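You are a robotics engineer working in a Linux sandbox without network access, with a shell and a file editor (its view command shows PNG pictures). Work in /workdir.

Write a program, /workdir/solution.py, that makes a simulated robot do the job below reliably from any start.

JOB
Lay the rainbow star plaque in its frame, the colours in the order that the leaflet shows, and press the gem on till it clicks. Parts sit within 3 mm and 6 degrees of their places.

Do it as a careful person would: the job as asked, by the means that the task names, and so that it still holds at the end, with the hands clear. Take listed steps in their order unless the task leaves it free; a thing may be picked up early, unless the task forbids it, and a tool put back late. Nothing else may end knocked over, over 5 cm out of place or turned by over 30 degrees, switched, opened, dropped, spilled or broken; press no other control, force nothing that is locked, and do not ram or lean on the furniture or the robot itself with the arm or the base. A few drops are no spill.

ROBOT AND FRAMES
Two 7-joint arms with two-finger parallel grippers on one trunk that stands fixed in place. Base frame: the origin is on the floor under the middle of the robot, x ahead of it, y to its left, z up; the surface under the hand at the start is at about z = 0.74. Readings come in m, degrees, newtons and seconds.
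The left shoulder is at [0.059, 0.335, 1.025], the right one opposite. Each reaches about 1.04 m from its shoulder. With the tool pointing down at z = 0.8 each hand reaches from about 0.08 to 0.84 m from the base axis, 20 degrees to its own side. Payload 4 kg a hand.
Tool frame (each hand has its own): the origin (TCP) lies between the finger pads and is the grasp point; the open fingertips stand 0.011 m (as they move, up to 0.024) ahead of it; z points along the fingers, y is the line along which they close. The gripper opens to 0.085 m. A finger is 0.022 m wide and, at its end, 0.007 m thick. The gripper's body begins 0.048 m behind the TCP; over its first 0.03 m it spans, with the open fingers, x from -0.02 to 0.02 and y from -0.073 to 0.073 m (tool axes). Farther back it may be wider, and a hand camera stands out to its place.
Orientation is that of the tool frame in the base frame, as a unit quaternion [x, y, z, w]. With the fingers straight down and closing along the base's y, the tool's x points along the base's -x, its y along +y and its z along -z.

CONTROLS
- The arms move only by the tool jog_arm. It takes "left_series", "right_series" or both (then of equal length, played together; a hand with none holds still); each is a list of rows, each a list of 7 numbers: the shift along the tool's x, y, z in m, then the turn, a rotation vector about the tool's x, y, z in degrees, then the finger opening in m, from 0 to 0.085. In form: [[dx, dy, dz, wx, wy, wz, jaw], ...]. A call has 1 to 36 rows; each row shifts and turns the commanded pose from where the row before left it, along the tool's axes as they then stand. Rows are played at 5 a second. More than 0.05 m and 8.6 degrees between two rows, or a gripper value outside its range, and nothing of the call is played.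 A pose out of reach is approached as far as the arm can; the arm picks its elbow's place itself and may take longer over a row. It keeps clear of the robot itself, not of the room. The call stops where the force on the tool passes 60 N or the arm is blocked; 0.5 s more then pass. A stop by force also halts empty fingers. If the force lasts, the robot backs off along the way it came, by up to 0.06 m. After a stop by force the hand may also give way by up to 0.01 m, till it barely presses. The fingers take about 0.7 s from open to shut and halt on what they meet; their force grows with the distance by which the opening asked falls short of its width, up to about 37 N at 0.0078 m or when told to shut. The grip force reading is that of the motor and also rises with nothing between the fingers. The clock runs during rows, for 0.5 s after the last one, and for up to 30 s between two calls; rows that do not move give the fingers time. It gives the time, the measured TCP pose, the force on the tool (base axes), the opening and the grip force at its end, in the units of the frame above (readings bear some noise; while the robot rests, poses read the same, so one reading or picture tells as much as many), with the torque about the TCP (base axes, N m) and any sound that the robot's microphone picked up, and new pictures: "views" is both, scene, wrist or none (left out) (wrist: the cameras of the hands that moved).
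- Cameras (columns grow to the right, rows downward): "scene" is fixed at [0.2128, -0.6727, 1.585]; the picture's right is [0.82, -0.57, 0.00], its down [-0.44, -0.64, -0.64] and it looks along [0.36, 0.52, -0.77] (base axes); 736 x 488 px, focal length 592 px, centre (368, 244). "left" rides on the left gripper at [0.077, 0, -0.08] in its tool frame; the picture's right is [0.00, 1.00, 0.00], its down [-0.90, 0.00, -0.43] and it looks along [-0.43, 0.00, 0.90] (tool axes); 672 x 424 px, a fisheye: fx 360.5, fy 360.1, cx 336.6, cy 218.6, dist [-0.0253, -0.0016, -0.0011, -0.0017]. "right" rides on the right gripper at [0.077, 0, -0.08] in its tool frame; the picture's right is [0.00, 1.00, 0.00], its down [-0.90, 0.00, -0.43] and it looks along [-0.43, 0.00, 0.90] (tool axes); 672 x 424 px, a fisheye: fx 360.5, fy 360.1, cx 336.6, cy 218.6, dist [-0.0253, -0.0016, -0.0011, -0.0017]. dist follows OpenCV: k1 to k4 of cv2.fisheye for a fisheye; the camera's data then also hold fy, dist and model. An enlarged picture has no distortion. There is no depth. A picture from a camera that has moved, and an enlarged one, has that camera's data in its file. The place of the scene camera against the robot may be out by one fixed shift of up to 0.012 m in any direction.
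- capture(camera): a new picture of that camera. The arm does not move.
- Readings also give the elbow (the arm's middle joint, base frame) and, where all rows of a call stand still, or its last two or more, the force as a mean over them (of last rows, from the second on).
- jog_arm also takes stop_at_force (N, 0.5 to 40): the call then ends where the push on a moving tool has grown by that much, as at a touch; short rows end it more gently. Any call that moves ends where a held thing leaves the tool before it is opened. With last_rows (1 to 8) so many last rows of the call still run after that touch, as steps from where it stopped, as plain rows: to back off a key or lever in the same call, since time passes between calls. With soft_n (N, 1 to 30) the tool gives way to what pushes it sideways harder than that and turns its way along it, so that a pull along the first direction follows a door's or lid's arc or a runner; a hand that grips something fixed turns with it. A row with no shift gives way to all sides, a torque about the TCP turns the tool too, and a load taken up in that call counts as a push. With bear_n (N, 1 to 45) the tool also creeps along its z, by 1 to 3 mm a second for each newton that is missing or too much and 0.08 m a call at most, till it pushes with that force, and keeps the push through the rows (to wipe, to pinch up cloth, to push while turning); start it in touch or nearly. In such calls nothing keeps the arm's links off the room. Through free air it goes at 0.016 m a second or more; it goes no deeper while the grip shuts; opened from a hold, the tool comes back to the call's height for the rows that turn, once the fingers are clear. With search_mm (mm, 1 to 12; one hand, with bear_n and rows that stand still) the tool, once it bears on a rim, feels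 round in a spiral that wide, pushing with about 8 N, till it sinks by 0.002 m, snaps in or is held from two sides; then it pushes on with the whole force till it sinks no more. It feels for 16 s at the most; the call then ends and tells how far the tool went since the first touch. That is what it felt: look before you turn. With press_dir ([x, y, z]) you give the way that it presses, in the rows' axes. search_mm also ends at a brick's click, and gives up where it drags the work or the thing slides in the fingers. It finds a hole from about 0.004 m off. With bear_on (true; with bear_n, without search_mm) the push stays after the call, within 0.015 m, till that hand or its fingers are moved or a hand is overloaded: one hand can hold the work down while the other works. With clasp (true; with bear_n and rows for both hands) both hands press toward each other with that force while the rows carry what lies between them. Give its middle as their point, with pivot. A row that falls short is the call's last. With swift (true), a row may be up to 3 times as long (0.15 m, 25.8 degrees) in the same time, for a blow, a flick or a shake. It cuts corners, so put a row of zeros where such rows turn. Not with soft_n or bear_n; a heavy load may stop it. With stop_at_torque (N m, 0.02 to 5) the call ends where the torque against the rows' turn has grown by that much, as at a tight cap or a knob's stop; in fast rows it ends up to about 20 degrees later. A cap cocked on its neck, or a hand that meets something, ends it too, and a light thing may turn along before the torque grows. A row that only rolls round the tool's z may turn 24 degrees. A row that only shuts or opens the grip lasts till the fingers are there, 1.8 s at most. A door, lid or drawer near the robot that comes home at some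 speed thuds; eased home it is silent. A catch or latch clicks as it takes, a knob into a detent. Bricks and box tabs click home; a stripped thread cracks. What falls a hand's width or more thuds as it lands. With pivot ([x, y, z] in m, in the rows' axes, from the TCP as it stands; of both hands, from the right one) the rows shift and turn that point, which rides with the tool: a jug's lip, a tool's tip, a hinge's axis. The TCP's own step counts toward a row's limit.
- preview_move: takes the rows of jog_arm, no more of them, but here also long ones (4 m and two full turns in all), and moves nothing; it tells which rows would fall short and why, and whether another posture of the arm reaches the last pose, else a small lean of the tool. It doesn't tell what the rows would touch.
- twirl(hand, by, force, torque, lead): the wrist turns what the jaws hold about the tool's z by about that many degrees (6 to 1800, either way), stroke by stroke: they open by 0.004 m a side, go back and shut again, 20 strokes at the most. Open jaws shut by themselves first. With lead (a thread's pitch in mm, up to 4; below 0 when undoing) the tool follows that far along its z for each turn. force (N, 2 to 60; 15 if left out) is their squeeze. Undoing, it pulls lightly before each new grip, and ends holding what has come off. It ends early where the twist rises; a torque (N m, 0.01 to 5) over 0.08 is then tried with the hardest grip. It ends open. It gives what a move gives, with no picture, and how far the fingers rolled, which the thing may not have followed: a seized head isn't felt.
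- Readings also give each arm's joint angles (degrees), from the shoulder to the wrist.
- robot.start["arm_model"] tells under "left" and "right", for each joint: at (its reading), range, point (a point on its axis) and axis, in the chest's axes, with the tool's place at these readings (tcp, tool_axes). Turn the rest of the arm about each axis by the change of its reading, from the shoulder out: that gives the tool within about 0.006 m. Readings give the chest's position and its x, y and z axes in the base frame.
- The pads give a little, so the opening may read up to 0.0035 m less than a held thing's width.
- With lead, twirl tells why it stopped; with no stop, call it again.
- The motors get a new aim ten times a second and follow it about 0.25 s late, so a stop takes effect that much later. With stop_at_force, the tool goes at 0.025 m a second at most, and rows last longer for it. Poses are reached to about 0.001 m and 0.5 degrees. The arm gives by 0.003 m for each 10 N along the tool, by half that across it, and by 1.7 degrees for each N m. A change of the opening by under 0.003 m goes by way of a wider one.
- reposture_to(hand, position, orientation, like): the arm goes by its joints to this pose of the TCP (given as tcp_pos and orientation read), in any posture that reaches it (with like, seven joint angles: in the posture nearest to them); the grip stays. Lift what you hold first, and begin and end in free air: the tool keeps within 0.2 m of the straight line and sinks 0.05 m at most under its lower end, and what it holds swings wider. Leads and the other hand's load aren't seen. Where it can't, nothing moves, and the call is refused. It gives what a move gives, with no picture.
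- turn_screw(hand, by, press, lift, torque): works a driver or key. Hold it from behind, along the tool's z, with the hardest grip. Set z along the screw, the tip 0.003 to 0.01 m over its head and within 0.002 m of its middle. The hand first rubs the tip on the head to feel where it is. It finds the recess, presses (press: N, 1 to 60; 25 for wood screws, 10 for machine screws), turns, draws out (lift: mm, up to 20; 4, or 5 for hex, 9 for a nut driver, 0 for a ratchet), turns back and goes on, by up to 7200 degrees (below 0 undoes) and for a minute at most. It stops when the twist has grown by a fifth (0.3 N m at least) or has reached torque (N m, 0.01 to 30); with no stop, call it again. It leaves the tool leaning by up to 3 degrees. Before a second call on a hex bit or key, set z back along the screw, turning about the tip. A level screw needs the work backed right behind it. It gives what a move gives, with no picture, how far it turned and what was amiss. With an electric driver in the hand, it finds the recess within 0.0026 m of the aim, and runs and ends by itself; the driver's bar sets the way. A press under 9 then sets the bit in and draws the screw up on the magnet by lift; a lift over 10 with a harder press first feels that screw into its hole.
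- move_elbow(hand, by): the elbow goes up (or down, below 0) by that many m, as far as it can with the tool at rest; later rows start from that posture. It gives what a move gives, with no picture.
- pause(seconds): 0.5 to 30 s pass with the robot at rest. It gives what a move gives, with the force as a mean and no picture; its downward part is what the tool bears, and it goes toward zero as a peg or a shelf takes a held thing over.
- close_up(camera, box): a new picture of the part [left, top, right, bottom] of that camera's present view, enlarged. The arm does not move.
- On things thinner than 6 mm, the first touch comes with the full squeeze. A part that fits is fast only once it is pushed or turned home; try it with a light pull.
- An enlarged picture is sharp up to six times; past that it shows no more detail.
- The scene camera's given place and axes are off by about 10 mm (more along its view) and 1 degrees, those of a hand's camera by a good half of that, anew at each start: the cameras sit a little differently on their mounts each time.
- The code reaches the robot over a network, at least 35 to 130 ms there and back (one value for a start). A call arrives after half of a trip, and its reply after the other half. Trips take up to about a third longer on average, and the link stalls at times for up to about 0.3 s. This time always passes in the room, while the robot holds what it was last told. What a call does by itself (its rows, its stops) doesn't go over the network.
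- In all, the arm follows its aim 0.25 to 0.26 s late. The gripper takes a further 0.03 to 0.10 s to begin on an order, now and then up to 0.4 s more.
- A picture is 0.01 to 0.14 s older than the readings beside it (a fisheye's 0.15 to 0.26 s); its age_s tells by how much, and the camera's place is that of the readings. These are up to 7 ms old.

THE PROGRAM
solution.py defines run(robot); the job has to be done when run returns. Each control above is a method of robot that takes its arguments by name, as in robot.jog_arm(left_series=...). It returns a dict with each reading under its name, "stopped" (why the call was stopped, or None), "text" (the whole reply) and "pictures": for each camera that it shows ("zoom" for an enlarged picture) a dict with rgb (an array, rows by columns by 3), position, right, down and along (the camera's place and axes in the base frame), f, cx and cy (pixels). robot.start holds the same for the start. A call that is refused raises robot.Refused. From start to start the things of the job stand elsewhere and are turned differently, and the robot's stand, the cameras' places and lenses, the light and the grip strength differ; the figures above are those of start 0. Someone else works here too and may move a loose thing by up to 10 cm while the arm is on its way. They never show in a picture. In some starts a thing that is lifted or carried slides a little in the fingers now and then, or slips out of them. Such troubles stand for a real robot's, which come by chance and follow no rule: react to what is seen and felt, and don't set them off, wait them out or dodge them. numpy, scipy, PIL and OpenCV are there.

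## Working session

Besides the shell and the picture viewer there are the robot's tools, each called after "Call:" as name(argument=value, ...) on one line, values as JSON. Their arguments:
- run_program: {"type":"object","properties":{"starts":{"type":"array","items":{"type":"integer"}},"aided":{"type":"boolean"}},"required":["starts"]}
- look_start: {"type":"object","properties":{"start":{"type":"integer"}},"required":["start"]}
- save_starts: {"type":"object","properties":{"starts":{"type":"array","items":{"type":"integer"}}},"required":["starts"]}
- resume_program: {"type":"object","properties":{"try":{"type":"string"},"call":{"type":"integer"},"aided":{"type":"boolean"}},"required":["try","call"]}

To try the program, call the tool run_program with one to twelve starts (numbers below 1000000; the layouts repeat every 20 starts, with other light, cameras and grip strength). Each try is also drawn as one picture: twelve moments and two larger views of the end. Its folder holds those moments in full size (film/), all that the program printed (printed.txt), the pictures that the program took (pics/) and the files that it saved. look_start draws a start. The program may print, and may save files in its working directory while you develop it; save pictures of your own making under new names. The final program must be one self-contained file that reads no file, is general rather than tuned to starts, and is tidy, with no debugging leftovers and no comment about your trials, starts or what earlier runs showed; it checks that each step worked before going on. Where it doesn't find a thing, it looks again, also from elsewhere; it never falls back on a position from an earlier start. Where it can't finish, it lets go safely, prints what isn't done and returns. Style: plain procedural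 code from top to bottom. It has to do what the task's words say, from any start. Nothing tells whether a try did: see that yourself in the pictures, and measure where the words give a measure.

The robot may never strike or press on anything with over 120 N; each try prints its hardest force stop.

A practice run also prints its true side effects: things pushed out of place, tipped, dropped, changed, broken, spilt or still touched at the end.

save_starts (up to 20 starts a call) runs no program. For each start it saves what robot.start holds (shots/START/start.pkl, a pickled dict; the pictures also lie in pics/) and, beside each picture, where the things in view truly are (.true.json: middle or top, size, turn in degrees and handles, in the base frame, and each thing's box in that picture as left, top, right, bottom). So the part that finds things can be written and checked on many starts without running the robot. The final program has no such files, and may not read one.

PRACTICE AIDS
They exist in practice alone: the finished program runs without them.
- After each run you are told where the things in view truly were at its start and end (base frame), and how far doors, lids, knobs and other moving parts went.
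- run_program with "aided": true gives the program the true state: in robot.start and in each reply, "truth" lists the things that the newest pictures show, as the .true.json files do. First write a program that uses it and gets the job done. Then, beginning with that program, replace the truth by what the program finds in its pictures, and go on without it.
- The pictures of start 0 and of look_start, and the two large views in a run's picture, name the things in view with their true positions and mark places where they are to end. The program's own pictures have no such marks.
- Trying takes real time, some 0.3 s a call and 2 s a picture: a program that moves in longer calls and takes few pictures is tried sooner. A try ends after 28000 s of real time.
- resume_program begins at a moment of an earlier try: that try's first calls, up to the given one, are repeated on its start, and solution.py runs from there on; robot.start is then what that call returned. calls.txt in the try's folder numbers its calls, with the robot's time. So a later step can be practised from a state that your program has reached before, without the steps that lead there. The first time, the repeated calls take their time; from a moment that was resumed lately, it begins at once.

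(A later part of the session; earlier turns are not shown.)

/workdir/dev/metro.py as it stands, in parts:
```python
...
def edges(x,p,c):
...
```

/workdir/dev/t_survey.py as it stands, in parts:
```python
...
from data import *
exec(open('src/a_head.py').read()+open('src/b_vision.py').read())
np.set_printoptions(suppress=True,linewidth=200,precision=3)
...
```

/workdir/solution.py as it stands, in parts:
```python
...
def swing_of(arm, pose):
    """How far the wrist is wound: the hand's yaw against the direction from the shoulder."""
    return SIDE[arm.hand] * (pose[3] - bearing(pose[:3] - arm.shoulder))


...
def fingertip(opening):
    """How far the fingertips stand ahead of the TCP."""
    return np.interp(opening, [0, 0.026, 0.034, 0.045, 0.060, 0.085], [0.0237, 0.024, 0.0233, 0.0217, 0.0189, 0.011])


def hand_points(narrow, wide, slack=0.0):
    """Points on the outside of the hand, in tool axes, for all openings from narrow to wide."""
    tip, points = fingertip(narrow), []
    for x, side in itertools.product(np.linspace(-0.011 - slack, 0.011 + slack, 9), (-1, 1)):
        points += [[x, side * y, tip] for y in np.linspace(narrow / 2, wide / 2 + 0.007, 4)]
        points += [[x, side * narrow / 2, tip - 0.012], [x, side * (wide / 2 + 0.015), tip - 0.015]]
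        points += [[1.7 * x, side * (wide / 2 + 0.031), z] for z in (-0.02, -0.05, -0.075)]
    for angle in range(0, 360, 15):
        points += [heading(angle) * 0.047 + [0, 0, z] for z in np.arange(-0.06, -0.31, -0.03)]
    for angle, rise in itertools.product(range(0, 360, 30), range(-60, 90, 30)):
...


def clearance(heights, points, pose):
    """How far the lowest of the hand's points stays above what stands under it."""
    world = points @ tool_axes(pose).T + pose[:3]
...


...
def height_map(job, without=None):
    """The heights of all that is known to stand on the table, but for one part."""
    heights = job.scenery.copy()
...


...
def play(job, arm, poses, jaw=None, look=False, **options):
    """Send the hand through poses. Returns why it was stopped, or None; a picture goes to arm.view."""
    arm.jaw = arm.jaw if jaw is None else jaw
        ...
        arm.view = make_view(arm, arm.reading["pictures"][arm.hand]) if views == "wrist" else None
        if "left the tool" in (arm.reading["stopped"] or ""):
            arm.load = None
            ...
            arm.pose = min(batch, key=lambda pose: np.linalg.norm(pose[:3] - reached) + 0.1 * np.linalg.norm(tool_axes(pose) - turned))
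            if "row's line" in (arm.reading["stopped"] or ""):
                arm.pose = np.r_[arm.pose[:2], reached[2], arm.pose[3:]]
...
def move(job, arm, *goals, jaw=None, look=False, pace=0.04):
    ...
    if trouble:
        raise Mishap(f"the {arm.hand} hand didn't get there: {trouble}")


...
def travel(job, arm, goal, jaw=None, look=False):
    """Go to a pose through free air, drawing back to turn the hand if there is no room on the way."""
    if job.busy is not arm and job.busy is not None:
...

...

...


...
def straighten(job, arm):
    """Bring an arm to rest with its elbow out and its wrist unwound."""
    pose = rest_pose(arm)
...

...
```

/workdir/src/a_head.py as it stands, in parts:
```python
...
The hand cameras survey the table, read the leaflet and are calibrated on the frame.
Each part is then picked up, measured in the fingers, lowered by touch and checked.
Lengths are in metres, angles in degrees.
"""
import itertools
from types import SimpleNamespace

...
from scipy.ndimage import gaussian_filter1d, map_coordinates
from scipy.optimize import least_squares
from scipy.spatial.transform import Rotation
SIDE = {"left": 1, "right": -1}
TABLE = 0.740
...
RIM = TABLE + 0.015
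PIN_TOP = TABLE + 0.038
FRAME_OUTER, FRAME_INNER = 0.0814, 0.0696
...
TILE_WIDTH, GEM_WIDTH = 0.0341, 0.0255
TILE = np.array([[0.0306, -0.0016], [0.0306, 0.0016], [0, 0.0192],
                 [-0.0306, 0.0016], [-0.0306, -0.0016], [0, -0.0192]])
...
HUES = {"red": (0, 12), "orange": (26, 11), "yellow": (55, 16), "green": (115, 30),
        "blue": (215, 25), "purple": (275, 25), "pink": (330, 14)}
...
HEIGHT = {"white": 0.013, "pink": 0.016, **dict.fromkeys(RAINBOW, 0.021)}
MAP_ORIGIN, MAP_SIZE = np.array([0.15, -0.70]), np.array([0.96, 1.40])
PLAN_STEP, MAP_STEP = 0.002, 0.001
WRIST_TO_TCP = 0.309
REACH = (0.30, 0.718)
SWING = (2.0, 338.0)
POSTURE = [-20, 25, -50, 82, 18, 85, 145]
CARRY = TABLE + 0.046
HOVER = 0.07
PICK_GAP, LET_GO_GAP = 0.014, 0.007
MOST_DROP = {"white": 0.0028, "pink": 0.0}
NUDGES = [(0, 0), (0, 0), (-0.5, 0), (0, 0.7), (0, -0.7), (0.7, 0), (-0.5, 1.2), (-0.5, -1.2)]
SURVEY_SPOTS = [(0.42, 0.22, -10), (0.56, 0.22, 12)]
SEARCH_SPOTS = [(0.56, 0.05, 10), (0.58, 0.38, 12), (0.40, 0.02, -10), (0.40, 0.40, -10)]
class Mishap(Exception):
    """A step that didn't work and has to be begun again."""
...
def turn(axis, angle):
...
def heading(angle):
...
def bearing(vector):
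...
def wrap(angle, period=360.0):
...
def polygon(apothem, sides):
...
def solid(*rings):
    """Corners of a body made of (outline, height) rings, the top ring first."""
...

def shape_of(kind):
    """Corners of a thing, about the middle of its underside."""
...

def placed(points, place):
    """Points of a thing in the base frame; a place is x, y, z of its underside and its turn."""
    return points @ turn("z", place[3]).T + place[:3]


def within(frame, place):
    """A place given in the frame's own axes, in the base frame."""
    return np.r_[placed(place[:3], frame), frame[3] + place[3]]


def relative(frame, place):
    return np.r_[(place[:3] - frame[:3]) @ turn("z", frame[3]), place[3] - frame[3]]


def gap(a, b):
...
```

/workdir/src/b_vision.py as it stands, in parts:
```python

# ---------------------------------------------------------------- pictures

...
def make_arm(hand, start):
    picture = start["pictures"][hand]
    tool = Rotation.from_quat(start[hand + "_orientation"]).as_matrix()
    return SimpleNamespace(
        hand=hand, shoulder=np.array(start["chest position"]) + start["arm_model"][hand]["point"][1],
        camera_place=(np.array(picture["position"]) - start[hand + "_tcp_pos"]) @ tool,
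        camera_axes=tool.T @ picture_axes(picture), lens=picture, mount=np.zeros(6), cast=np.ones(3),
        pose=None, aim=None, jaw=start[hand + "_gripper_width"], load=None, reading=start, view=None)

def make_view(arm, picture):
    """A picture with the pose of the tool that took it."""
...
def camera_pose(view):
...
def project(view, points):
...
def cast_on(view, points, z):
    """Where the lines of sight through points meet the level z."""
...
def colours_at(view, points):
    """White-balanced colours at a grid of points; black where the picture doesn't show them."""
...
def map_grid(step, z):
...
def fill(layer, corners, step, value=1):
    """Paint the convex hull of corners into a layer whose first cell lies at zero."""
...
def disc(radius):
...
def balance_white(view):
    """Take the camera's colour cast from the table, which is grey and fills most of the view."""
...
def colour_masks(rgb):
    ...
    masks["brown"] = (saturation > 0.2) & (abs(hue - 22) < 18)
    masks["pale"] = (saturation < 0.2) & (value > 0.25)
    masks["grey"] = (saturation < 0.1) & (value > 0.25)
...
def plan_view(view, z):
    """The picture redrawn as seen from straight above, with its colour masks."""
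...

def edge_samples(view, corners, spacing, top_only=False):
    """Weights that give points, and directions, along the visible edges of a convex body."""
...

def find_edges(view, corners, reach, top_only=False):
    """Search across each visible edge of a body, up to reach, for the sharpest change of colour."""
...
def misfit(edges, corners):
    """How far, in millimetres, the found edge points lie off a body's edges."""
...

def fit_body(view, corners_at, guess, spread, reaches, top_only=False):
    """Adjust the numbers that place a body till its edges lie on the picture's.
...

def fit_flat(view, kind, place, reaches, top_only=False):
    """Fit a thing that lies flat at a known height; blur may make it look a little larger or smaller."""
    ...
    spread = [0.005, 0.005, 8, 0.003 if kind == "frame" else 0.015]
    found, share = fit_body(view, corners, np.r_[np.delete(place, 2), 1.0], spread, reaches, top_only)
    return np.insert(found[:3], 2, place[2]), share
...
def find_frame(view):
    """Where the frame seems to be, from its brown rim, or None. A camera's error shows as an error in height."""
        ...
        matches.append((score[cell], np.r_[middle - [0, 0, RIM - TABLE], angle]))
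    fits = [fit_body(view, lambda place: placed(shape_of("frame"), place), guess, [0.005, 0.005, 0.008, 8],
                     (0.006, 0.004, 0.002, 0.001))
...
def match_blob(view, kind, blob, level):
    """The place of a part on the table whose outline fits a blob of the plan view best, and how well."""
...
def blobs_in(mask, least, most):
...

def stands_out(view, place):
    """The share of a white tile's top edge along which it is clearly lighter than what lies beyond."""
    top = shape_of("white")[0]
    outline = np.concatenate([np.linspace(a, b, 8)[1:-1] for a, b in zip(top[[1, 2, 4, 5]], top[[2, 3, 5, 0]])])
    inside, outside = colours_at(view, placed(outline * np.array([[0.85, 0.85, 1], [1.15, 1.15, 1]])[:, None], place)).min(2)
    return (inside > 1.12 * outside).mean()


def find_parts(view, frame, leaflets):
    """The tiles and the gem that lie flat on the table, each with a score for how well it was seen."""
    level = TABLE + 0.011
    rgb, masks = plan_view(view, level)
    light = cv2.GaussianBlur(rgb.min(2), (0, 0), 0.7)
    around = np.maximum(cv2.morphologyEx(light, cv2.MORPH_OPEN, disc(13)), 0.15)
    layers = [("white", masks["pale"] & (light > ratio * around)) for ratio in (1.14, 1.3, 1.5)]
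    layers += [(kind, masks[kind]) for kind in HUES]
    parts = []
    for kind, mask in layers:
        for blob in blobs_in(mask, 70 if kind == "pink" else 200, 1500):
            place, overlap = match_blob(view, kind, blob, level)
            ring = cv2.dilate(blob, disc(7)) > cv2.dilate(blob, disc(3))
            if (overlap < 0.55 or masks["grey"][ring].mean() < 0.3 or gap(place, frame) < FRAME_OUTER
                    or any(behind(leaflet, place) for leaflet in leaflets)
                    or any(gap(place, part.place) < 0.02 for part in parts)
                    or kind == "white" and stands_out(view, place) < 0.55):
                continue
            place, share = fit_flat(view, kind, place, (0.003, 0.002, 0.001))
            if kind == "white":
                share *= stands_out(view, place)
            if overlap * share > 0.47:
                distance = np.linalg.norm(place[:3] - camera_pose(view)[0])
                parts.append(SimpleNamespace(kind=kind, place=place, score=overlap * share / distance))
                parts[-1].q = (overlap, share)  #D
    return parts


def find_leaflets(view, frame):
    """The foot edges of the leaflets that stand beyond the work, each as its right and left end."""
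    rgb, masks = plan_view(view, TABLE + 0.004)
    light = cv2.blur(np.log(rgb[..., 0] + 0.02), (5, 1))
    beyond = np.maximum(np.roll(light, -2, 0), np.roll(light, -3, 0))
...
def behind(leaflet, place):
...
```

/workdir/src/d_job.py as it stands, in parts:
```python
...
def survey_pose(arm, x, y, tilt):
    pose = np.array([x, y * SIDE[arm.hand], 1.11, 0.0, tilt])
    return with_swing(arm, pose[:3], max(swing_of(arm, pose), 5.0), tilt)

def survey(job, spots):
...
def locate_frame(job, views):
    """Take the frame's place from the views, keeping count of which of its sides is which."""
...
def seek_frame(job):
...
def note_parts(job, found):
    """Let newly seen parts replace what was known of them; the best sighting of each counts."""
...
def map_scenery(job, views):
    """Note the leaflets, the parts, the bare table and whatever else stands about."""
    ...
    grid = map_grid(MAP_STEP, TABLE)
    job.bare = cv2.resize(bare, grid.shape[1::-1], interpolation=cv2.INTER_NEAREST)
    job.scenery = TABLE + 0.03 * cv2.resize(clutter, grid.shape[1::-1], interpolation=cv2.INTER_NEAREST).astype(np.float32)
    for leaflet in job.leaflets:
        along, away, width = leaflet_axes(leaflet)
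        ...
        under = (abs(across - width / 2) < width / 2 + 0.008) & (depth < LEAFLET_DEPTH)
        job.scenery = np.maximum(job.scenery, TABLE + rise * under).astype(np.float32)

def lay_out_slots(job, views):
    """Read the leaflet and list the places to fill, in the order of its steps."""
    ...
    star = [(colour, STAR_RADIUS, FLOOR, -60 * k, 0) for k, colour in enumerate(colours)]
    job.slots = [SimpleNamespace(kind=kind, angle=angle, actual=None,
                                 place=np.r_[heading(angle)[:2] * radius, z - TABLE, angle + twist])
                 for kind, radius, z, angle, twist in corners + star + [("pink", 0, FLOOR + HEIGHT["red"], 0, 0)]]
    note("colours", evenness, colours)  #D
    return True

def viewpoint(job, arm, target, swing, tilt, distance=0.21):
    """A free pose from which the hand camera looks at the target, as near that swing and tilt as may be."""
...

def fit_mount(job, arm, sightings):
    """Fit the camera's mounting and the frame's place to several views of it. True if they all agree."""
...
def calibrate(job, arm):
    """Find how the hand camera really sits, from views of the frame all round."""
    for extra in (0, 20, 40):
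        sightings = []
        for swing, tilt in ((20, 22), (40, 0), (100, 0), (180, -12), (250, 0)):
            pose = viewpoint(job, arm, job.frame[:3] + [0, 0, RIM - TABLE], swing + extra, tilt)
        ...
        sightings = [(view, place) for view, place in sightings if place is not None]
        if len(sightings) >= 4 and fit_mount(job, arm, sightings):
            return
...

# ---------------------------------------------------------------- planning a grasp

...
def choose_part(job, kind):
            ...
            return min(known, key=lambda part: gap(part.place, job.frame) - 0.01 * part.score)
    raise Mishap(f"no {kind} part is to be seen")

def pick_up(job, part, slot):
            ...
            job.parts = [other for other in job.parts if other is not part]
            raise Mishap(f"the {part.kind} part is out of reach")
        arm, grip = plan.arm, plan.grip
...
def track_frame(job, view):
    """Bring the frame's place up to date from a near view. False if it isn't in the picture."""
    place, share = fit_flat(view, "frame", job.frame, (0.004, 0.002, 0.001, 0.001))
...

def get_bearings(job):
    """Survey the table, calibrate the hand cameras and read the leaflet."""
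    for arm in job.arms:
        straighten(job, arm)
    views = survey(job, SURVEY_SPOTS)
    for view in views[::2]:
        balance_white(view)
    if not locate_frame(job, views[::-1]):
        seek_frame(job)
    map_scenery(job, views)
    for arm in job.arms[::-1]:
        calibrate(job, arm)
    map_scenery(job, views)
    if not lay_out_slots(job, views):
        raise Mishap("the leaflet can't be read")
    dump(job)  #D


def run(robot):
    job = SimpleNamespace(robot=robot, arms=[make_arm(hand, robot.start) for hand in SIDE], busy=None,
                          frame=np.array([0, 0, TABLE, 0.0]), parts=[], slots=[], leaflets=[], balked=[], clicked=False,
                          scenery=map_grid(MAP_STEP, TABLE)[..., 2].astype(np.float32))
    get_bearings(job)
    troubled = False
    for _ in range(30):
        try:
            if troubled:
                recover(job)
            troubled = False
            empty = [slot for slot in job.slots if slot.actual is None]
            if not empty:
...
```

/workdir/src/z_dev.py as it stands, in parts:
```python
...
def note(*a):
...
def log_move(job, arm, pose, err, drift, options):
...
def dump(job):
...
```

View /workdir/pics/m.png

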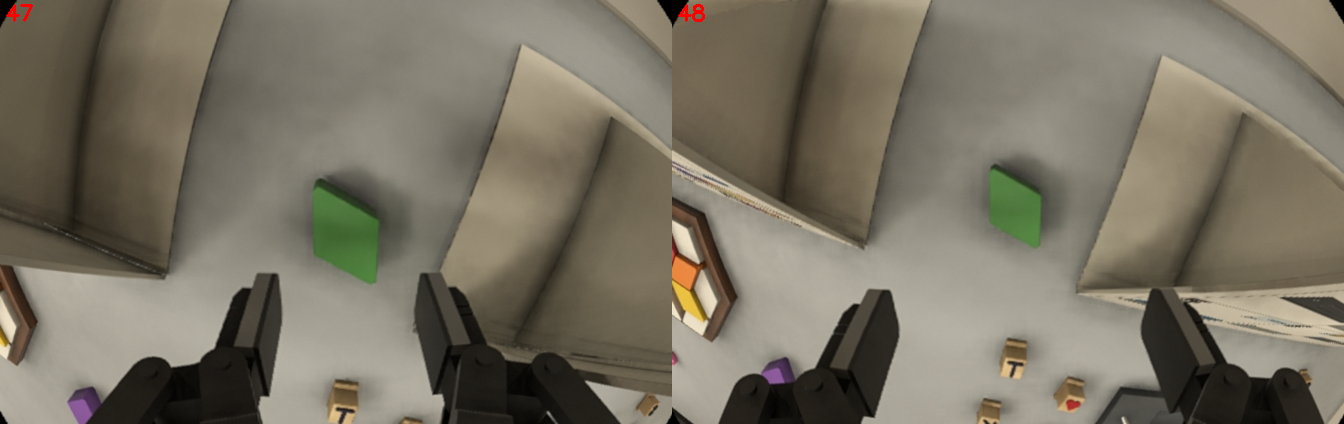

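```bash
cd /workdir && cp -r src dev/src_v1 && python3 - <<'E'
import re
p='src/a_head.py'; s=open(p).read()
s=s.replace('''Each part is then picked up, measured in the fingers, lowered by touch and checked.
''','''Each part is then picked up, measured in the fingers, lowered by touch and checked.
A part that slips or sits wrongly is located from three sides, set down flat and laid again.
''')
s=s.replace("from scipy.optimize import least_squares","from scipy.optimize import differential_evolution, least_squares")
s=s.replace('''NUDGES = [''','''LEANS = list(itertools.product(range(-48, 25, 4), range(-45, 46, 15)))
NUDGES = [''')
s=s.replace('''def placed(points, place):
    """Points of a thing in the base frame; a place is x, y, z of its underside and its turn."""
    return points @ turn("z", place[3]).T + place[:3]
''','''def placed(points, place):
    """Points of a flat-lying thing in the base frame; a place is x, y, z of its underside and its turn."""
    return points @ turn("z", place[3]).T + place[:3]


def posed(kind, middle, axes):
    """Corners of a part that is turned any way about its middle."""
    return (shape_of(kind) - [0, 0, HEIGHT[kind] / 2]) @ axes.T + middle


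def slant(kind, upward):
    """How far a part is from lying flat, given the upward share of its own z. A tile may lie on either face."""
    return np.degrees(np.arccos(np.clip(upward if kind == "pink" else abs(upward), -1, 1)))
''')
s=s.replace('''def shape_of(kind):''','''@functools.lru_cache(maxsize=None)
def shape_of(kind):''').replace("import itertools\n","import functools\nimport itertools\n")
open(p,'w').write(s)

p='src/b_vision.py'; s=open(p).read()
s=s.replace('''    masks["pale"] =''','''    masks["wood"] = masks["brown"] & ((hue > 29) | (saturation < 0.5))
    masks["pale"] =''')
a=s.index("def edge_samples"); b=s.index("def find_edges")
s=s[:a]+'''def edge_samples(view, corners, spacing, top_only):
    """Weights that give points, and directions, along the visible edges of a convex body."""
    flat, middles = corners.reshape(-1, 3), corners.mean(1)
    rings = np.arange(len(flat)).reshape(corners.shape[:2])
    loops = [rings[0] if (camera_pose(view)[0] - middles[0]) @ (middles[0] - middles[-1]) > 0 else rings[-1]]
    if not top_only:
        loops.append(cv2.convexHull(project(view, flat).astype(np.float32), returnPoints=False)[:, 0])
    pairs = {tuple(sorted(pair)) for loop in loops for pair in zip(loop, np.roll(loop, 1))}
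    unit, points, along = np.eye(len(flat)), [], []
    for a, b in sorted(pairs):
        count = max(1, int(np.linalg.norm(flat[a] - flat[b]) / spacing))
        for share in (np.arange(count) + 1) / (count + 1):
            points.append(unit[a] + share * (unit[b] - unit[a]))
            along.append(unit[b] - unit[a])
    return np.array(points), np.array(along)


'''+s[b:]
a=s.index("def fit_body"); b=s.index("def fit_flat")
s=s[:a]+'''def fit_body(views, corners_at, guess, spread, reaches, top_only=False):
    """Adjust the numbers that place a body till its edges lie on those in the pictures.

    Returns them, with the share of the edges that were seen where they belong."""
    guess, spread = np.array(guess, float), np.array(spread, float)

    def offsets(trial):
        corners = corners_at(guess + trial * spread)
        return np.concatenate([misfit(edges, corners) for edges in found]) / blur

    def errors(trial):
        off = offsets(trial)
        return np.r_[np.sign(off) * np.sqrt(np.log1p(off ** 2)), trial]

    change = np.zeros(len(guess))
    for reach in reaches:
        found = [find_edges(view, corners_at(guess + change * spread), reach, top_only) for view in views]
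        if sum(len(edges.pixels) for edges in found) < 8:
            return guess, 0.0
        blur = max(0.2, 250 * reach, 400 / found[0].scale)
        change = least_squares(errors, change, method="lm", max_nfev=25 * len(guess)).x
    return guess + change * spread, float((abs(offsets(change)) < 2).sum() / sum(edges.sought for edges in found))


'''+s[b:]
s=s.replace("fit_body(view, corners, np","fit_body([view], corners, np").replace("fit_body(view, lambda place","fit_body([view], lambda place")
a=s.index("def stands_out"); b=s.index("def find_leaflets")
s=s[:a]+'''def stands_out(view, place):
    """The share of a white tile's top edge along which it is clearly lighter than what lies beyond."""
    top = shape_of("white")[0]
    outline = np.concatenate([np.linspace(a, b, 8)[1:-1] for a, b in zip(top[[1, 2, 4, 5]], top[[2, 3, 5, 0]])])
    outlines = np.array([outline * [size, size, 1] for size in (0.85, 1.15)])
    inside, outside = colours_at(view, placed(outlines, place)).min(2)
    return (inside > 1.12 * outside).mean()


def white_masks(rgb, masks):
    """What may be a white tile: whatever is pale, and lighter by some ratio than its surroundings or the table."""
    light = cv2.GaussianBlur(rgb.min(2), (0, 0), 0.7)
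    around = np.maximum(cv2.morphologyEx(light, cv2.MORPH_OPEN, disc(13)), 0.15)
    table = np.median(light[masks["grey"]]) if masks["grey"].any() else 1.0
    limits = [1.14 * around, 1.3 * around, 1.5 * around, 1.1 * table, 1.3 * table]
    return [masks["pale"] & (light > limit) for limit in limits]


def find_parts(view, frame, leaflets):
    """The tiles and the gem that lie flat on the table, each with a score for how well it was seen."""
    level = TABLE + 0.011
    rgb, masks = plan_view(view, level)
    parts = []
    for kind, mask in [("white", mask) for mask in white_masks(rgb, masks)] + [(kind, masks[kind]) for kind in HUES]:
        for blob in blobs_in(mask, 70 if kind == "pink" else 200, 1500):
            place, overlap = match_blob(view, kind, blob, level)
            ring = cv2.dilate(blob, disc(7)) > cv2.dilate(blob, disc(3))
            if (overlap < 0.55 or (masks["strong"] | masks["dark"])[ring].mean() > 0.65
                    or gap(place, frame) < FRAME_OUTER or any(behind(leaflet, place) for leaflet in leaflets)
                    or any(gap(place, part.place) < 0.02 for part in parts)
                    or kind == "white" and stands_out(view, place) < 0.55):
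                continue
            place, share = fit_flat(view, kind, place, (0.003, 0.002, 0.001))
            if kind == "white":
                share *= stands_out(view, place)
            if overlap * share > 0.47:
                distance = np.linalg.norm(place[:3] - camera_pose(view)[0])
                parts.append(SimpleNamespace(kind=kind, place=place, score=overlap * share / distance))
                parts[-1].q = (overlap, share)  #D
    return parts


def stray_evidence(view, kind, known):
    """A plan view that holds 1 where a kind's colour shows outside the known bodies, -1 where it clearly doesn't."""
    rgb, masks = plan_view(view, RIM)
    own = white_masks(rgb, masks)[0] if kind == "white" else masks[kind] & ~masks["wood"]
    explained = np.zeros(own.shape, np.uint8)
    for corners in known:
        fill(explained, cast_on(view, corners.reshape(-1, 3), RIM) - MAP_ORIGIN, PLAN_STEP)
    hidden = masks["dark"] | own & (cv2.dilate(explained, disc(1)) > 0)
    return np.where(hidden, 0, np.where(own, 1, -1)).astype(np.float32)


def fit_stray(views, kind, known, spot):
    """The middle and axes of a part that lies anyhow near a spot, and the share of its edges that were seen."""
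    low = np.round((spot[:2] - MAP_ORIGIN) / PLAN_STEP).astype(int)
    patches = [np.pad(stray_evidence(view, kind, known), 45)[low[0]:low[0] + 90, low[1]:low[1] + 90] for view in views]
    corner, origins = MAP_ORIGIN + (low - 45) * PLAN_STEP, [camera_pose(view)[0] for view in views]

    def axes_of(numbers):
        return Rotation.from_euler("XYZ", numbers[3:], degrees=True).as_matrix()

    def mismatch(numbers):
        corners = posed(kind, numbers[:3], axes_of(numbers)).reshape(-1, 3)
        cost = 1e5 * max(0.0, TABLE - corners[:, 2].min())
        for origin, patch in zip(origins, patches):
            outline = origin + (corners - origin) * (RIM - origin[2]) / (corners[:, 2:] - origin[2])
            cost -= np.vdot(fill(np.zeros_like(patch), outline[:, :2] - corner, PLAN_STEP), patch)
        return cost

    bounds = [(spot[0] - 0.025, spot[0] + 0.025), (spot[1] - 0.025, spot[1] + 0.025), (TABLE + 0.005, TABLE + 0.05)]
    fits = []
    for seed, lean in enumerate((40, 40, 100, 180 if kind == "pink" else 100)):
        guess = differential_evolution(mismatch, bounds + [(-lean, lean)] * 2 + [(-100, 100)], seed=seed, popsize=10,
                                       maxiter=70, tol=0.003, polish=False).x
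        numbers, share = fit_body(views, lambda numbers: posed(kind, numbers[:3], axes_of(numbers)), guess,
                                  [0.004] * 3 + [12] * 3, (0.004, 0.003, 0.002, 0.001, 0.001))
        fits.append((share, mismatch(numbers), numbers))
        note("  fit", numbers, round(share, 2), round(fits[-1][1]))  #D
    best = min(fit[1] for fit in fits)
    share, _, numbers = max(fits, key=lambda fit: fit[0] - (fit[1] - best) / 3000)
    axes = axes_of(numbers)
    return numbers[:3], axes * [1, -1, -1] if kind != "pink" and axes[2, 2] < 0 else axes, share


'''+s[b:]
open(p,'w').write(s)
E
cat > src/c_motion.py <<'E'


# ---------------------------------------------------------------- the hand and its room
# A pose is x, y, z of the TCP, the yaw of the hand, its tilt about the line that the fingers close along,
# and the roll of that line out of the level.

def tool_axes(pose):
    return Rotation.from_euler("ZXY", [pose[3], pose[5], -pose[4]], degrees=True).as_matrix() * [-1, 1, -1]


def moved(pose, shift):
    return pose + np.r_[shift, 0, 0, 0]


def raised(pose, height):
    """A pose farther up, along the plane of the finger pads."""
    roll = np.radians(pose[5])
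    return moved(pose, height * (heading(pose[3] - 90) * np.sin(roll) + [0, 0, np.cos(roll)]))


def swing_of(arm, pose):
    """How far the wrist is wound: the hand's yaw against the direction from the shoulder."""
    return SIDE[arm.hand] * (pose[3] - bearing(pose[:3] - arm.shoulder))


def with_swing(arm, position, swing, tilt=0.0, roll=0.0):
    return np.r_[position, bearing(position - arm.shoulder) + SIDE[arm.hand] * swing, tilt, roll]


def unwound(arm, pose):
    return with_swing(arm, pose[:3], swing_of(arm, pose) % 360, *pose[4:])


def stretch(arm, pose):
    return np.linalg.norm(pose[:3] - WRIST_TO_TCP * tool_axes(pose)[:, 2] - arm.shoulder)


def reachable(arm, pose, slack=0):
    return (SWING[0] - 4 * slack <= swing_of(arm, pose) <= SWING[1] + 4 * slack
            and REACH[0] <= stretch(arm, pose) <= REACH[1] + 0.008 * slack)


def fingertip(width):
    """How far the fingertips stand ahead of the TCP."""
    return np.interp(width, [0, 0.026, 0.034, 0.045, 0.060, 0.085], [0.0237, 0.024, 0.0233, 0.0217, 0.0189, 0.011])


@functools.lru_cache(maxsize=None)
def hand_points(narrow, wide, slack=0.0):
    """Points on the outside of the hand, in tool axes, for all openings from narrow to wide."""
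    tip, points = fingertip(narrow), []
    for x, side in itertools.product(np.linspace(-0.011 - slack, 0.011 + slack, 9), (-1, 1)):
        points += [[x, side * y, tip] for y in np.linspace(narrow / 2, wide / 2 + 0.007, 4)]
        points += [[x, side * narrow / 2, tip - 0.012], [x, side * (wide / 2 + 0.015), tip - 0.015]]
        points += [[1.7 * x, side * (wide / 2 + 0.031), z] for z in (-0.02, -0.05, -0.075)]
    for angle in range(0, 360, 15):
        points += [heading(angle) * 0.047 + [0, 0, z] for z in np.arange(-0.06, -0.31, -0.03)]
    for angle, rise in itertools.product(range(0, 360, 30), range(-60, 90, 30)):
        points.append(turn("z", angle) @ turn("y", rise) @ [0.032, 0, 0] + [0.085, 0, -0.095])
    return np.array(points)


def clearance(heights, points, pose):
    """How far the lowest of the hand's points stays above what stands under it."""
    world = points @ tool_axes(pose).T + pose[:3]
    cells = np.round((world[:, :2] - MAP_ORIGIN) / MAP_STEP).astype(int).clip(0, np.array(heights.shape) - 1)
    return (world[:, 2] - heights[cells[:, 0], cells[:, 1]]).min()


def stamp(heights, corners, margin):
    """Raise the height map over a convex body and a margin round it."""
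    corners = corners.reshape(-1, 3)
    grown = (corners[:, None, :2] + polygon(margin, 8)).reshape(-1, 2) - MAP_ORIGIN
    low = np.floor(grown.min(0) / MAP_STEP).astype(int).clip(0)
    high = np.ceil(grown.max(0) / MAP_STEP).astype(int).clip(0) + 1
    patch = heights[low[0]:high[0], low[1]:high[1]]
    if patch.size:
        covered = fill(np.zeros(patch.shape, np.uint8), grown - low * MAP_STEP, MAP_STEP) > 0
        patch[covered] = np.maximum(patch[covered], corners[:, 2].max())


def known_bodies(job, without=None):
    """Kind and corners of each part whose place is known, on the table or in the frame."""
    places = [(part.kind, part.place) for part in job.parts if part is not without]
    places += [(slot.kind, within(job.frame, slot.actual)) for slot in job.slots if slot.actual is not None]
    return [(kind, placed(shape_of(kind), place)) for kind, place in places]


def height_map(job, without=None):
    """The heights of all that is known to stand on the table, but for one part."""
    heights = job.scenery.copy()
    for _, corners in known_bodies(job, without):
        stamp(heights, corners, 0.003 if corners[..., 2].min() < TABLE + 0.005 else 0.001)
    stamp(heights, placed(shape_of("frame"), job.frame), 0.001)
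    stamp(heights, np.r_[job.frame[:2], PIN_TOP], 0.004)
    return heights


# ---------------------------------------------------------------- moving

def measured(arm):
    reading = arm.reading
    return (np.array(reading[arm.hand + "_tcp_pos"]),
            Rotation.from_quat(reading[arm.hand + "_orientation"]).as_matrix())


def opening(arm):
    return arm.reading[arm.hand + "_gripper_width"]


def path(arm, goals, pace=0.04):
    """Poses, one for each row, that take the hand through the goals; fast legs are eased in and out."""
    poses = []
    for start, end in zip([arm.pose, *goals], goals):
        first, last = (np.r_[pose[:3], swing_of(arm, pose), pose[4:]] for pose in (start, end))
        change = last - first
        turning = np.linalg.norm(change[3:]) + abs(end[3] - start[3] - SIDE[arm.hand] * change[3])
        length = max(np.linalg.norm(change[:3]) / pace, turning / 7.5)
        rows = np.arange(np.ceil(length) + (3 if pace > 0.01 and length > 0.2 else 1))
        steps = np.minimum(rows + 1.5, rows[::-1] + 0.4).clip(0, 2.5) if pace > 0.01 else np.ones(len(rows))
        poses += [with_swing(arm, row[:3], *row[3:]) for row in first + np.outer(steps.cumsum() / steps.sum(), change)]
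    return poses


def resume_from_reading(arm):
    position, axes = arm.aim = measured(arm)
    yaw, roll, pitch = Rotation.from_matrix(axes * [-1, 1, -1]).as_euler("ZXY", degrees=True)
    arm.pose = np.r_[position, arm.pose[3] + wrap(yaw - arm.pose[3]), -pitch, roll]


def play(job, arm, poses, jaw=None, look=False, **options):
    """Send the hand through poses. Returns why it was stopped, or None; a picture goes to arm.view."""
    arm.jaw = arm.jaw if jaw is None else jaw
    for first in range(0, len(poses), 36):
        batch, last, rows = poses[first:first + 36], first + 36 >= len(poses), []
        position, axes = arm.aim
        for pose in batch:
            step = Rotation.from_matrix(axes.T @ tool_axes(pose)).as_rotvec(degrees=True)
            rows.append([float(v) for v in (*(pose[:3] - position) @ axes, *step, arm.jaw)])
            position, axes = pose[:3], tool_axes(pose)
        views = "wrist" if look and last else "none"
        arm.reading = job.robot.jog_arm(**{arm.hand + "_series": rows}, views=views, **options)
        arm.view = make_view(arm, arm.reading["pictures"][arm.hand]) if views == "wrist" else None
        job.clicked |= any(sound in arm.reading["text"] for sound in ("snap", "click"))
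        stopped = arm.reading["stopped"] or ("out of reach" if "out of reach" in arm.reading["text"] else None)
        reached, turned = measured(arm)
        drift = Rotation.from_matrix(turned @ axes.T).as_rotvec()
        log_move(job, arm, batch[-1], reached - position, drift, options)  #D
        if stopped:
            if "left the tool" in stopped:
                arm.load = None
            arm.pose = min(batch, key=lambda pose: np.linalg.norm(pose[:3] - reached)
                           + 0.1 * np.linalg.norm(tool_axes(pose) - turned))
            if "row's line" in stopped:
                arm.pose = np.r_[arm.pose[:2], reached[2], arm.pose[3:]]
                arm.aim = (arm.pose[:3], tool_axes(arm.pose))
            else:
                resume_from_reading(arm)
            return stopped
        # The rows are relative, so their sum is slowly drawn toward the readings; large errors count at once.
        trust, error = 0.1 if last and not options else 0.0, reached - position
        arm.aim = (position + trust * error * np.where(abs(error) > 0.0016, 6, [1, 1, 3]),
                   Rotation.from_rotvec(trust * drift).as_matrix() @ axes)
        arm.pose = batch[-1]
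    return None


def move(job, arm, *goals, jaw=None, look=False, pace=0.04):
    trouble = play(job, arm, path(arm, goals, pace) + [goals[-1]] * (2 if look else 1), jaw, look)
    if trouble == "out of reach":
        job.balked.append((arm, goals[-1]))
    if trouble:
        raise Mishap(f"the {arm.hand} hand didn't get there: {trouble}")


def set_jaw(job, arm, jaw):
    play(job, arm, [arm.pose] * 2, min(jaw, 0.085))


def feel(job, arm, *goals, pace=0.0015):
    """Go slowly down through the goals till the hand touches. Returns how far it stayed above the last one."""
    stopped = play(job, arm, path(arm, goals, pace), stop_at_force=3.0)
    return measured(arm)[0][2] - goals[-1][2] if stopped else 0.0


def travel(job, arm, goal, jaw=None, look=False):
    """Go to a pose through free air, drawing back to turn the hand if there is no room on the way."""
    if job.busy is not arm:
        park(job)
    job.busy = arm
    heights, width = height_map(job), arm.load.width if arm.load else arm.jaw if jaw is None else jaw
    points = hand_points(width, width)
    if arm.load:
        points = np.r_[points, held_corners(arm.load).reshape(-1, 3)]
    routes = [[goal]]
    for radius, rise in ((0.56, 0.0), (0.46, 0.0), (0.46, 0.15)):
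        route = []
        for pose in (arm.pose, goal):
            out = (pose[:3] - arm.shoulder) * [1, 1, 0]
            spot = pose[:3] - out * max(0.0, 1 - radius / np.linalg.norm(out)) + [0, 0, rise]
            route.append(with_swing(arm, spot, swing_of(arm, pose), *pose[4:] * bool(arm.load)))
        routes.append(route + [goal])

    def room(route):
        return min(0.002, *(min(clearance(heights, points, pose), REACH[1] + 0.008 - stretch(arm, pose))
                            for pose in path(arm, route)))

    route = next((route for route in routes if room(route) >= 0.002), None) or max(routes, key=room)
    note("travel", arm.hand, len(route), round(room(route), 4))  #D
    move(job, arm, *route, jaw=jaw, look=look)


def rest_pose(arm):
    return with_swing(arm, np.array([0.38, 0.38 * SIDE[arm.hand], 1.05]), 20)


def park(job):
    if job.busy:
        travel(job, job.busy, rest_pose(job.busy))
        job.busy = None


def straighten(job, arm):
    """Bring an arm to rest with its elbow out and its wrist unwound."""
    pose = rest_pose(arm)
    arm.reading = job.robot.reposture_to(hand=arm.hand, position=pose[:3].tolist(), like=POSTURE,
                                         orientation=Rotation.from_matrix(tool_axes(pose)).as_quat().tolist())
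    arm.pose, arm.aim = pose, (pose[:3], tool_axes(pose))
E
python3 - <<'E'
s=open('/workdir/src/d_job.py').read()
a=s.index("# ---------------------------------------------------------------- planning a grasp")
t=s[:a].rstrip()+"\n"
t=t.replace('''    pose = np.array([x, y * SIDE[arm.hand], 1.11, 0.0, tilt])
    return with_swing(arm, pose[:3], max(swing_of(arm, pose), 5.0), tilt)''','''    pose = np.array([x, y * SIDE[arm.hand], 1.11, 0, 0, 0])
    return with_swing(arm, pose[:3], max(swing_of(arm, pose), 5.0), tilt)''')
t=t.replace('''    job.bare = cv2.resize(bare, grid.shape[1::-1], interpolation=cv2.INTER_NEAREST)
    job.scenery = TABLE + 0.03 * cv2.resize(clutter, grid.shape[1::-1], interpolation=cv2.INTER_NEAREST).astype(np.float32)
''','''    job.bare, clutter = (cv2.resize(layer, grid.shape[1::-1], interpolation=cv2.INTER_NEAREST)
                         for layer in (bare, clutter))
    job.scenery = TABLE + 0.03 * clutter
''').replace("job.scenery = np.maximum(job.scenery, TABLE + rise * under).astype(np.float32)","job.scenery = np.maximum(job.scenery, TABLE + rise * under)")
t=t.replace("actual=None,\n","actual=None, tries=0,\n")
t=t.replace('''def fit_mount(''','''def look_at(job, arm, target, angles):
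    """Views of a target from those of the given swings and tilts that can be had."""
    views = []
    for swing, tilt in angles:
        pose = viewpoint(job, arm, target, swing, tilt)
        if pose is not None:
            travel(job, arm, pose, jaw=0.085, look=True)
            views.append(arm.view)
    return views


def fit_mount(''')
a=t.index("        sightings = []\n"); b=t.index("        if len(sightings) >= 4")
t=t[:a]+'''        angles = np.array([(20, 22), (40, 0), (100, 0), (180, -12), (250, 0)]) + [extra, 0]
        sightings = [(view, find_frame(view)) for view in look_at(job, arm, np.r_[job.frame[:2], RIM], angles)]
        sightings = [(view, place) for view, place in sightings if place is not None]
'''+t[b:]
t=t.replace("    note(\"colours\", evenness, colours)  #D\n","    note(\"colours\", evenness, colours)  #D\n")
t+='''

def get_bearings(job):
    """Survey the table, calibrate the hand cameras and read the leaflet."""
    for arm in job.arms:
        if arm.pose is None:
            straighten(job, arm)
    views = survey(job, SURVEY_SPOTS)
    for view in views[::len(SURVEY_SPOTS)]:
        balance_white(view)
    if not locate_frame(job, views[::-1]):
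        seek_frame(job)
    map_scenery(job, views)
    for arm in job.arms[::-1]:
        calibrate(job, arm)
    map_scenery(job, views)
    if not (lay_out_slots(job, views) or any(lay_out_slots(job, survey(job, [spot])) for spot in SEARCH_SPOTS)):
        raise Mishap("the leaflet can't be read")
    dump(job)  #D


def track_frame(job, view):
    """Bring the frame's place up to date from a near view; it is sought anew if it isn't in the picture."""
    place, share = fit_flat(view, "frame", job.frame, (0.004, 0.002, 0.001, 0.001))
    note("frame", (place - job.frame)[[0, 1, 3]] * [1000, 1000, 1], round(share, 2))  #D
    if share < 0.3:
        return locate_frame(job, [view])
    job.frame = place
    return True
'''
t=t.replace("; it is sought anew if it isn't in the picture.",". False if it isn't in the picture.")
open('/workdir/src/d_survey.py','w').write(t)
E
rm src/d_job.py
cat > src/e_plan.py <<'E'


# ---------------------------------------------------------------- planning a grasp

def grip_pose(arm, grip, place, flip):
    """The pose in which the hand holds, with this grip, a part that is at this place."""
    pose = np.array([0, 0, 0, place[3] + grip.angle + flip, grip.tilt, 0], float)
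    tip = place[:3] + heading(pose[3]) * grip.shift + [0, 0, grip.height]
    pose[:3] = tip - fingertip(grip.width) * tool_axes(pose)[:, 2]
    return unwound(arm, pose)


def list_grips(kind):
    """Ways to hold a flat-lying part that are exact enough for the frame: across the gem, on a tile's flat sides."""
    gem = kind == "pink"
    shifts = [0] if gem else np.arange(-3, 4) * 0.002
    for angle, tilt, shift in itertools.product(range(0, 180, 30) if gem else (30, -30), range(-24, 25, 4), shifts):
        sag = 0.011 * np.sin(np.radians(abs(tilt)))
        yield SimpleNamespace(angle=angle, tilt=tilt, width=GEM_WIDTH if gem else TILE_WIDTH,
                              height=sag + (0.0018 if gem else HEIGHT[kind] - 0.0078 - sag / 3),
                              shift=0 if gem else shift + np.sign(tilt) * sag,
                              cost=(abs(tilt) / 12) ** 1.5 + abs(shift) / 0.008)


def strain(job, arm, pose):
    """The cost of a pose near the end of the arm's reach, or like one that the arm has balked at."""
    balks = sum(arm is other and gap(pose, failed) < 0.04 and abs(pose[3] - failed[3]) < 20
                for other, failed in job.balked)
    return max(0.0, stretch(arm, pose) - REACH[1] + 0.025) / 0.02 + 3 * balks


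def can_hover(arm, pose):
    return reachable(arm, pose) and reachable(arm, raised(pose, HOVER))


def plan_move(job, part, slot):
    """The cheapest arm and grip that take a part straight into its slot, or None."""
    heights, goal, plans = height_map(job, without=part), within(job.frame, slot.place), []
    for arm, grip, flip in itertools.product(job.arms, list_grips(part.kind), (0, 180)):
        pick, points = grip_pose(arm, grip, part.place, flip), hand_points(grip.width, grip.width + PICK_GAP + 0.004)
        if not can_hover(arm, pick) or clearance(heights, points, pick) < 0.001:
            continue
        for put in (grip_pose(arm, grip, goal, 0), grip_pose(arm, grip, goal, 180)):
            drop = 0.0012 - clearance(heights, hand_points(grip.width, grip.width + LET_GO_GAP, 0.002), put)
            if can_hover(arm, put) and drop <= MOST_DROP.get(part.kind, 0.0105):
                winding = abs(np.diff([swing_of(arm, pose) for pose in (arm.pose, pick, put)])).sum()
                cost = (grip.cost + strain(job, arm, pick) + strain(job, arm, put) + (arm is not job.busy) * 0.4
                        + max(0.0, drop - 0.002) / 0.005 + winding / 400)
                plans.append(SimpleNamespace(arm=arm, width=grip.width, pick=pick, put=put, cost=cost))
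    return min(plans, key=lambda plan: plan.cost, default=None)


def closing_lines(kind):
    """Directions, in a part's own axes, along which the fingers can close on it, with its width and a cost."""
    lines = [(np.array([0, 0, 1.0]), HEIGHT[kind], 1.0)]
    if kind == "pink":
        return lines + [(heading(angle), GEM_WIDTH, 0.0) for angle in range(0, 180, 15)]
    return lines + [(heading(60), TILE_WIDTH, 0.0), (heading(120), TILE_WIDTH, 0.0),
                    (heading(0), 2 * TILE[0, 0], 1.5), (heading(90), 2 * TILE[2, 1], 1.5)]


def plan_lift(job, kind, middle, axes, without=None):
    """The cheapest grasp that lifts a part, however it lies, so that it can be set down flat. None if there is none."""
    heights, plans = height_map(job, without), []
    core = solid(*[(polygon(0.003, 4), z) for z in np.linspace(-0.5, 0.5, 15) * HEIGHT[kind]]).reshape(-1, 3) @ axes.T
    upwards = np.array([tool_axes([0, 0, 0, 0, *lean])[2] for lean in LEANS])
    for (line, width, price), side, tilt in itertools.product(closing_lines(kind), (1, -1), range(-42, 43, 6)):
        across = axes @ line * side
        roll = np.degrees(np.arcsin(across[2].clip(-1, 1)))
        if abs(roll) > 35:
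            continue
        pose = np.r_[middle, bearing(across) - 90, tilt, roll]
        tool = tool_axes(pose)
        left_over = slant(kind, upwards @ (axes[:, 2] @ tool)).min()
        x, _, z = (core @ tool).T
        for shift, depth in itertools.product(np.arange(-4, 5) * 0.003, np.arange(-4, 6) * 0.002):
            bite = ((abs(x - shift) < 0.011) & (z < depth)).mean() * HEIGHT[kind]
            if bite > 0.0045:
                cost = (price + (abs(tilt) / 20) ** 1.5 + (roll / 20) ** 2 + left_over / 8 + abs(shift) / 0.006
                        + abs(bite - 0.009) / 0.003)
                plans.append((cost, width, moved(pose, tool @ [shift, 0, depth - fingertip(width)])))
    best = None
    for (cost, width, pose), arm in itertools.product(sorted(plans, key=lambda plan: plan[0]), job.arms):
        if best and cost > best.cost:
            break
        pick, points = unwound(arm, pose), hand_points(width, width + PICK_GAP + 0.002)
        if can_hover(arm, pick) and all(clearance(heights, points, raised(pick, up)) > 0.001 for up in (0, 0.01, 0.03)):
            cost += strain(job, arm, pick) + (arm is not job.busy) * 0.4
            if best is None or cost < best.cost:
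                best = SimpleNamespace(arm=arm, width=width, pick=pick, put=None, cost=cost)
    return best
E
cat > src/f_handle.py <<'E'


# ---------------------------------------------------------------- handling
# A load is the held part: its kind, its width between the fingers, and its middle and axes in the tool's axes.

def held_corners(load, slip=np.zeros(6)):
    """Corners of the held part in tool axes, after a slip: a shift and a turn in degrees about its middle."""
    axes = Rotation.from_rotvec(slip[3:], degrees=True).as_matrix() @ load.axes
    return posed(load.kind, load.middle + slip[:3], axes)


def pose_for(arm, place, yaw):
    """The pose, near this yaw, that sets the held part flat at a place."""
    load = arm.load
    tilt = np.degrees(np.arctan2(-load.axes[0, 2], -load.axes[2, 2]))
    twist = bearing(tool_axes([0, 0, 0, 0, tilt, 0]) @ load.axes[:, 0])
    pose = np.array([0, 0, 0, yaw + wrap(place[3] - twist - yaw, 30 if load.kind == "pink" else 180), tilt, 0])
    return moved(pose, place[:3] - tool_axes(pose) @ held_corners(load)[-1].mean(0))


def check_load(arm):
    if arm.load is None or opening(arm) < 0.008:
        arm.load = None
        raise Mishap("the part left the fingers")


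def hoist(job, arm):
    """Lift the held part to where it clears the frame and the other parts."""
    lowest = (held_corners(arm.load) @ tool_axes(arm.pose)[2]).min() + arm.pose[2]
    move(job, arm, raised(arm.pose, max(CARRY - lowest, 0.015) / np.cos(np.radians(arm.pose[5]))))
    check_load(arm)


def grasp(job, plan, kind, middle, axes):
    """Come down on a part from above its planned pose, grip it and lift it."""
    arm, pick = plan.arm, plan.pick
    tips = hand_points(plan.width, plan.width) @ tool_axes(pick)[2] + pick[2]
    above = posed(kind, middle, axes)[..., 2].max() + 0.006 - tips.min()
    move(job, arm, raised(pick, max(above, 0.04)), raised(pick, above), jaw=plan.width + PICK_GAP)
    if feel(job, arm, pick, pace=0.002) > 0.003:
        raise Mishap("the fingers landed on something")
    set_jaw(job, arm, 0.0)
    note("gripped", opening(arm), arm.reading[arm.hand + "_gripper_force"])  #D
    if abs(opening(arm) - plan.width) > (0.006 if plan.put is None else 0.002):
        raise Mishap("the fingers didn't close on the part")
    tcp, tool = measured(arm)
    squared = turn("y", wrap(pick[4] - np.degrees(np.arctan2(-tool[2, 0], -tool[2, 2])))).T @ tool_axes(pick).T
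    arm.load = SimpleNamespace(kind=kind, width=plan.width, middle=(middle - tcp) @ tool * [1, 0, 1],
                               axes=squared @ axes)
    job.parts = [part for part in job.parts if part.kind != kind or gap(part.place, middle) > 0.02]
    hoist(job, arm)


def middle_and_axes(part):
    return part.place[:3] + [0, 0, HEIGHT[part.kind] / 2], turn("z", part.place[3])


def pick_up(job, part, slot):
    """Look at a flat-lying part from close by, grip it and lift it. Returns the plan that was used."""
    seen_by = None
    for _ in range(4):
        plan = plan_move(job, part, slot) or plan_lift(job, part.kind, *middle_and_axes(part), without=part)
        if plan is None:
            job.parts = [other for other in job.parts if other is not part]
            raise Mishap(f"the {part.kind} part is out of reach")
        arm = plan.arm
        note("plan", part.kind, part.place, arm.hand, plan.width, plan.pick, plan.put, round(plan.cost, 2))  #D
        if arm is seen_by and gap(plan.pick, arm.pose) < 0.03 and abs(plan.pick[3:] - arm.pose[3:]).max() < 25:
            grasp(job, plan, part.kind, *middle_and_axes(part))
            return plan
        travel(job, arm, raised(plan.pick, HOVER), jaw=plan.width + PICK_GAP, look=True)
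        found, seen_by = find_parts(arm.view, job.frame, job.leaflets), arm
        job.parts = [other for other in job.parts if other is not part]
        note_parts(job, found)
        same = [other for other in found if other.kind == part.kind and gap(other.place, part.place) < 0.13]
        if not same:
            raise Mishap(f"the {part.kind} part isn't where it was")
        part = min(same, key=lambda other: gap(other.place, part.place))
        note("seen", part.kind, part.place, part.q)  #D
    raise Mishap(f"the {part.kind} part doesn't stay put")


def let_go(job, arm, push=None):
    """Open, push the part home with one finger if asked, rise and take a picture."""
    set_jaw(job, arm, opening(arm) + LET_GO_GAP)
    arm.load = None
    if push is not None:
        pose = raised(arm.pose, 0.0015)
        move(job, arm, moved(pose, push), moved(pose, 0.7 * push), pace=0.0015)
    move(job, arm, raised(arm.pose, 0.025))
    move(job, arm, raised(arm.pose, HOVER - 0.025), jaw=0.085, look=True)


def put_aside(job, arm):
    """Set the held part down, as flat as may be, on bare table where both hands can reach it."""
    load, heights = arm.load, height_map(job)
    points = hand_points(load.width, load.width + LET_GO_GAP)
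    free = cv2.distanceTransform(((heights < TABLE + 0.001) & (job.bare > 0)).astype(np.uint8), cv2.DIST_L2, 3)
    spots = map_grid(0.02, TABLE).reshape(-1, 3)
    crowding = np.maximum(0, 0.065 - free[::20, ::20].ravel() * MAP_STEP)
    spots = spots[np.argsort(np.hypot(spots[:, 0] - 0.5, spots[:, 1] - job.frame[1] / 2) + 10 * crowding)[:15]]
    leans = sorted(LEANS, key=lambda lean: slant(load.kind, tool_axes([0, 0, 0, 0, *lean])[2] @ load.axes[:, 2])
                   + 0.1 * np.hypot(*lean))
    swings = sorted(range(20, 330, 30), key=lambda swing: abs(swing - swing_of(arm, arm.pose)))
    for lean, spot, swing in itertools.product(leans, spots, swings):
        tool = tool_axes(with_swing(arm, spot, swing, *lean))
        corners = held_corners(load).reshape(-1, 3) @ tool.T
        pose = moved(with_swing(arm, spot, swing, *lean), -np.r_[corners[:, :2].mean(0), corners[:, 2].min()])
        if (can_hover(arm, pose) and strain(job, arm, pose) < 1
                and clearance(heights, points, raised(pose, 0.003)) > 0):
            break
    else:
        raise Mishap("there is no room to set the part down")
    note("aside", pose, slant(load.kind, tool[2] @ load.axes[:, 2]))  #D
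    travel(job, arm, raised(pose, HOVER - 0.015))
    check_load(arm)
    move(job, arm, raised(pose, 0.018))
    feel(job, arm, raised(pose, -0.008))
    let_go(job, arm)
    note_parts(job, find_parts(arm.view, job.frame, job.leaflets))


def measure_load(arm):
    """Find in the newest picture how the held part sits in the fingers. False if it can't be made out."""
    view, load = arm.view, arm.load
    spread = [0.003, 0.0006, 0.0004, 0.1, 2, 0.1] if load.kind == "pink" else [0.003, 0.0006, 0.0015, 0.2, 4, 1.0]

    def fit(x, z, pitch):
        return fit_body([view], lambda slip: held_corners(load, slip) @ view.tool.T + view.tcp,
                        [x, 0, z, 0, pitch, 0], spread, (0.003, 0.0015, 0.001, 0.0006))

    slip, share = fit(0, 0, 0)
    note("load", slip * [1000, 1000, 1000, 1, 1, 1], round(share, 2))  #D
    if share < 0.75:
        starts = itertools.product((-0.006, 0, 0.006), (0, 0.004), (-20, -10, 0, 10, 20))
        slip, share = max((fit(*start) for start in starts), key=lambda found: found[1])
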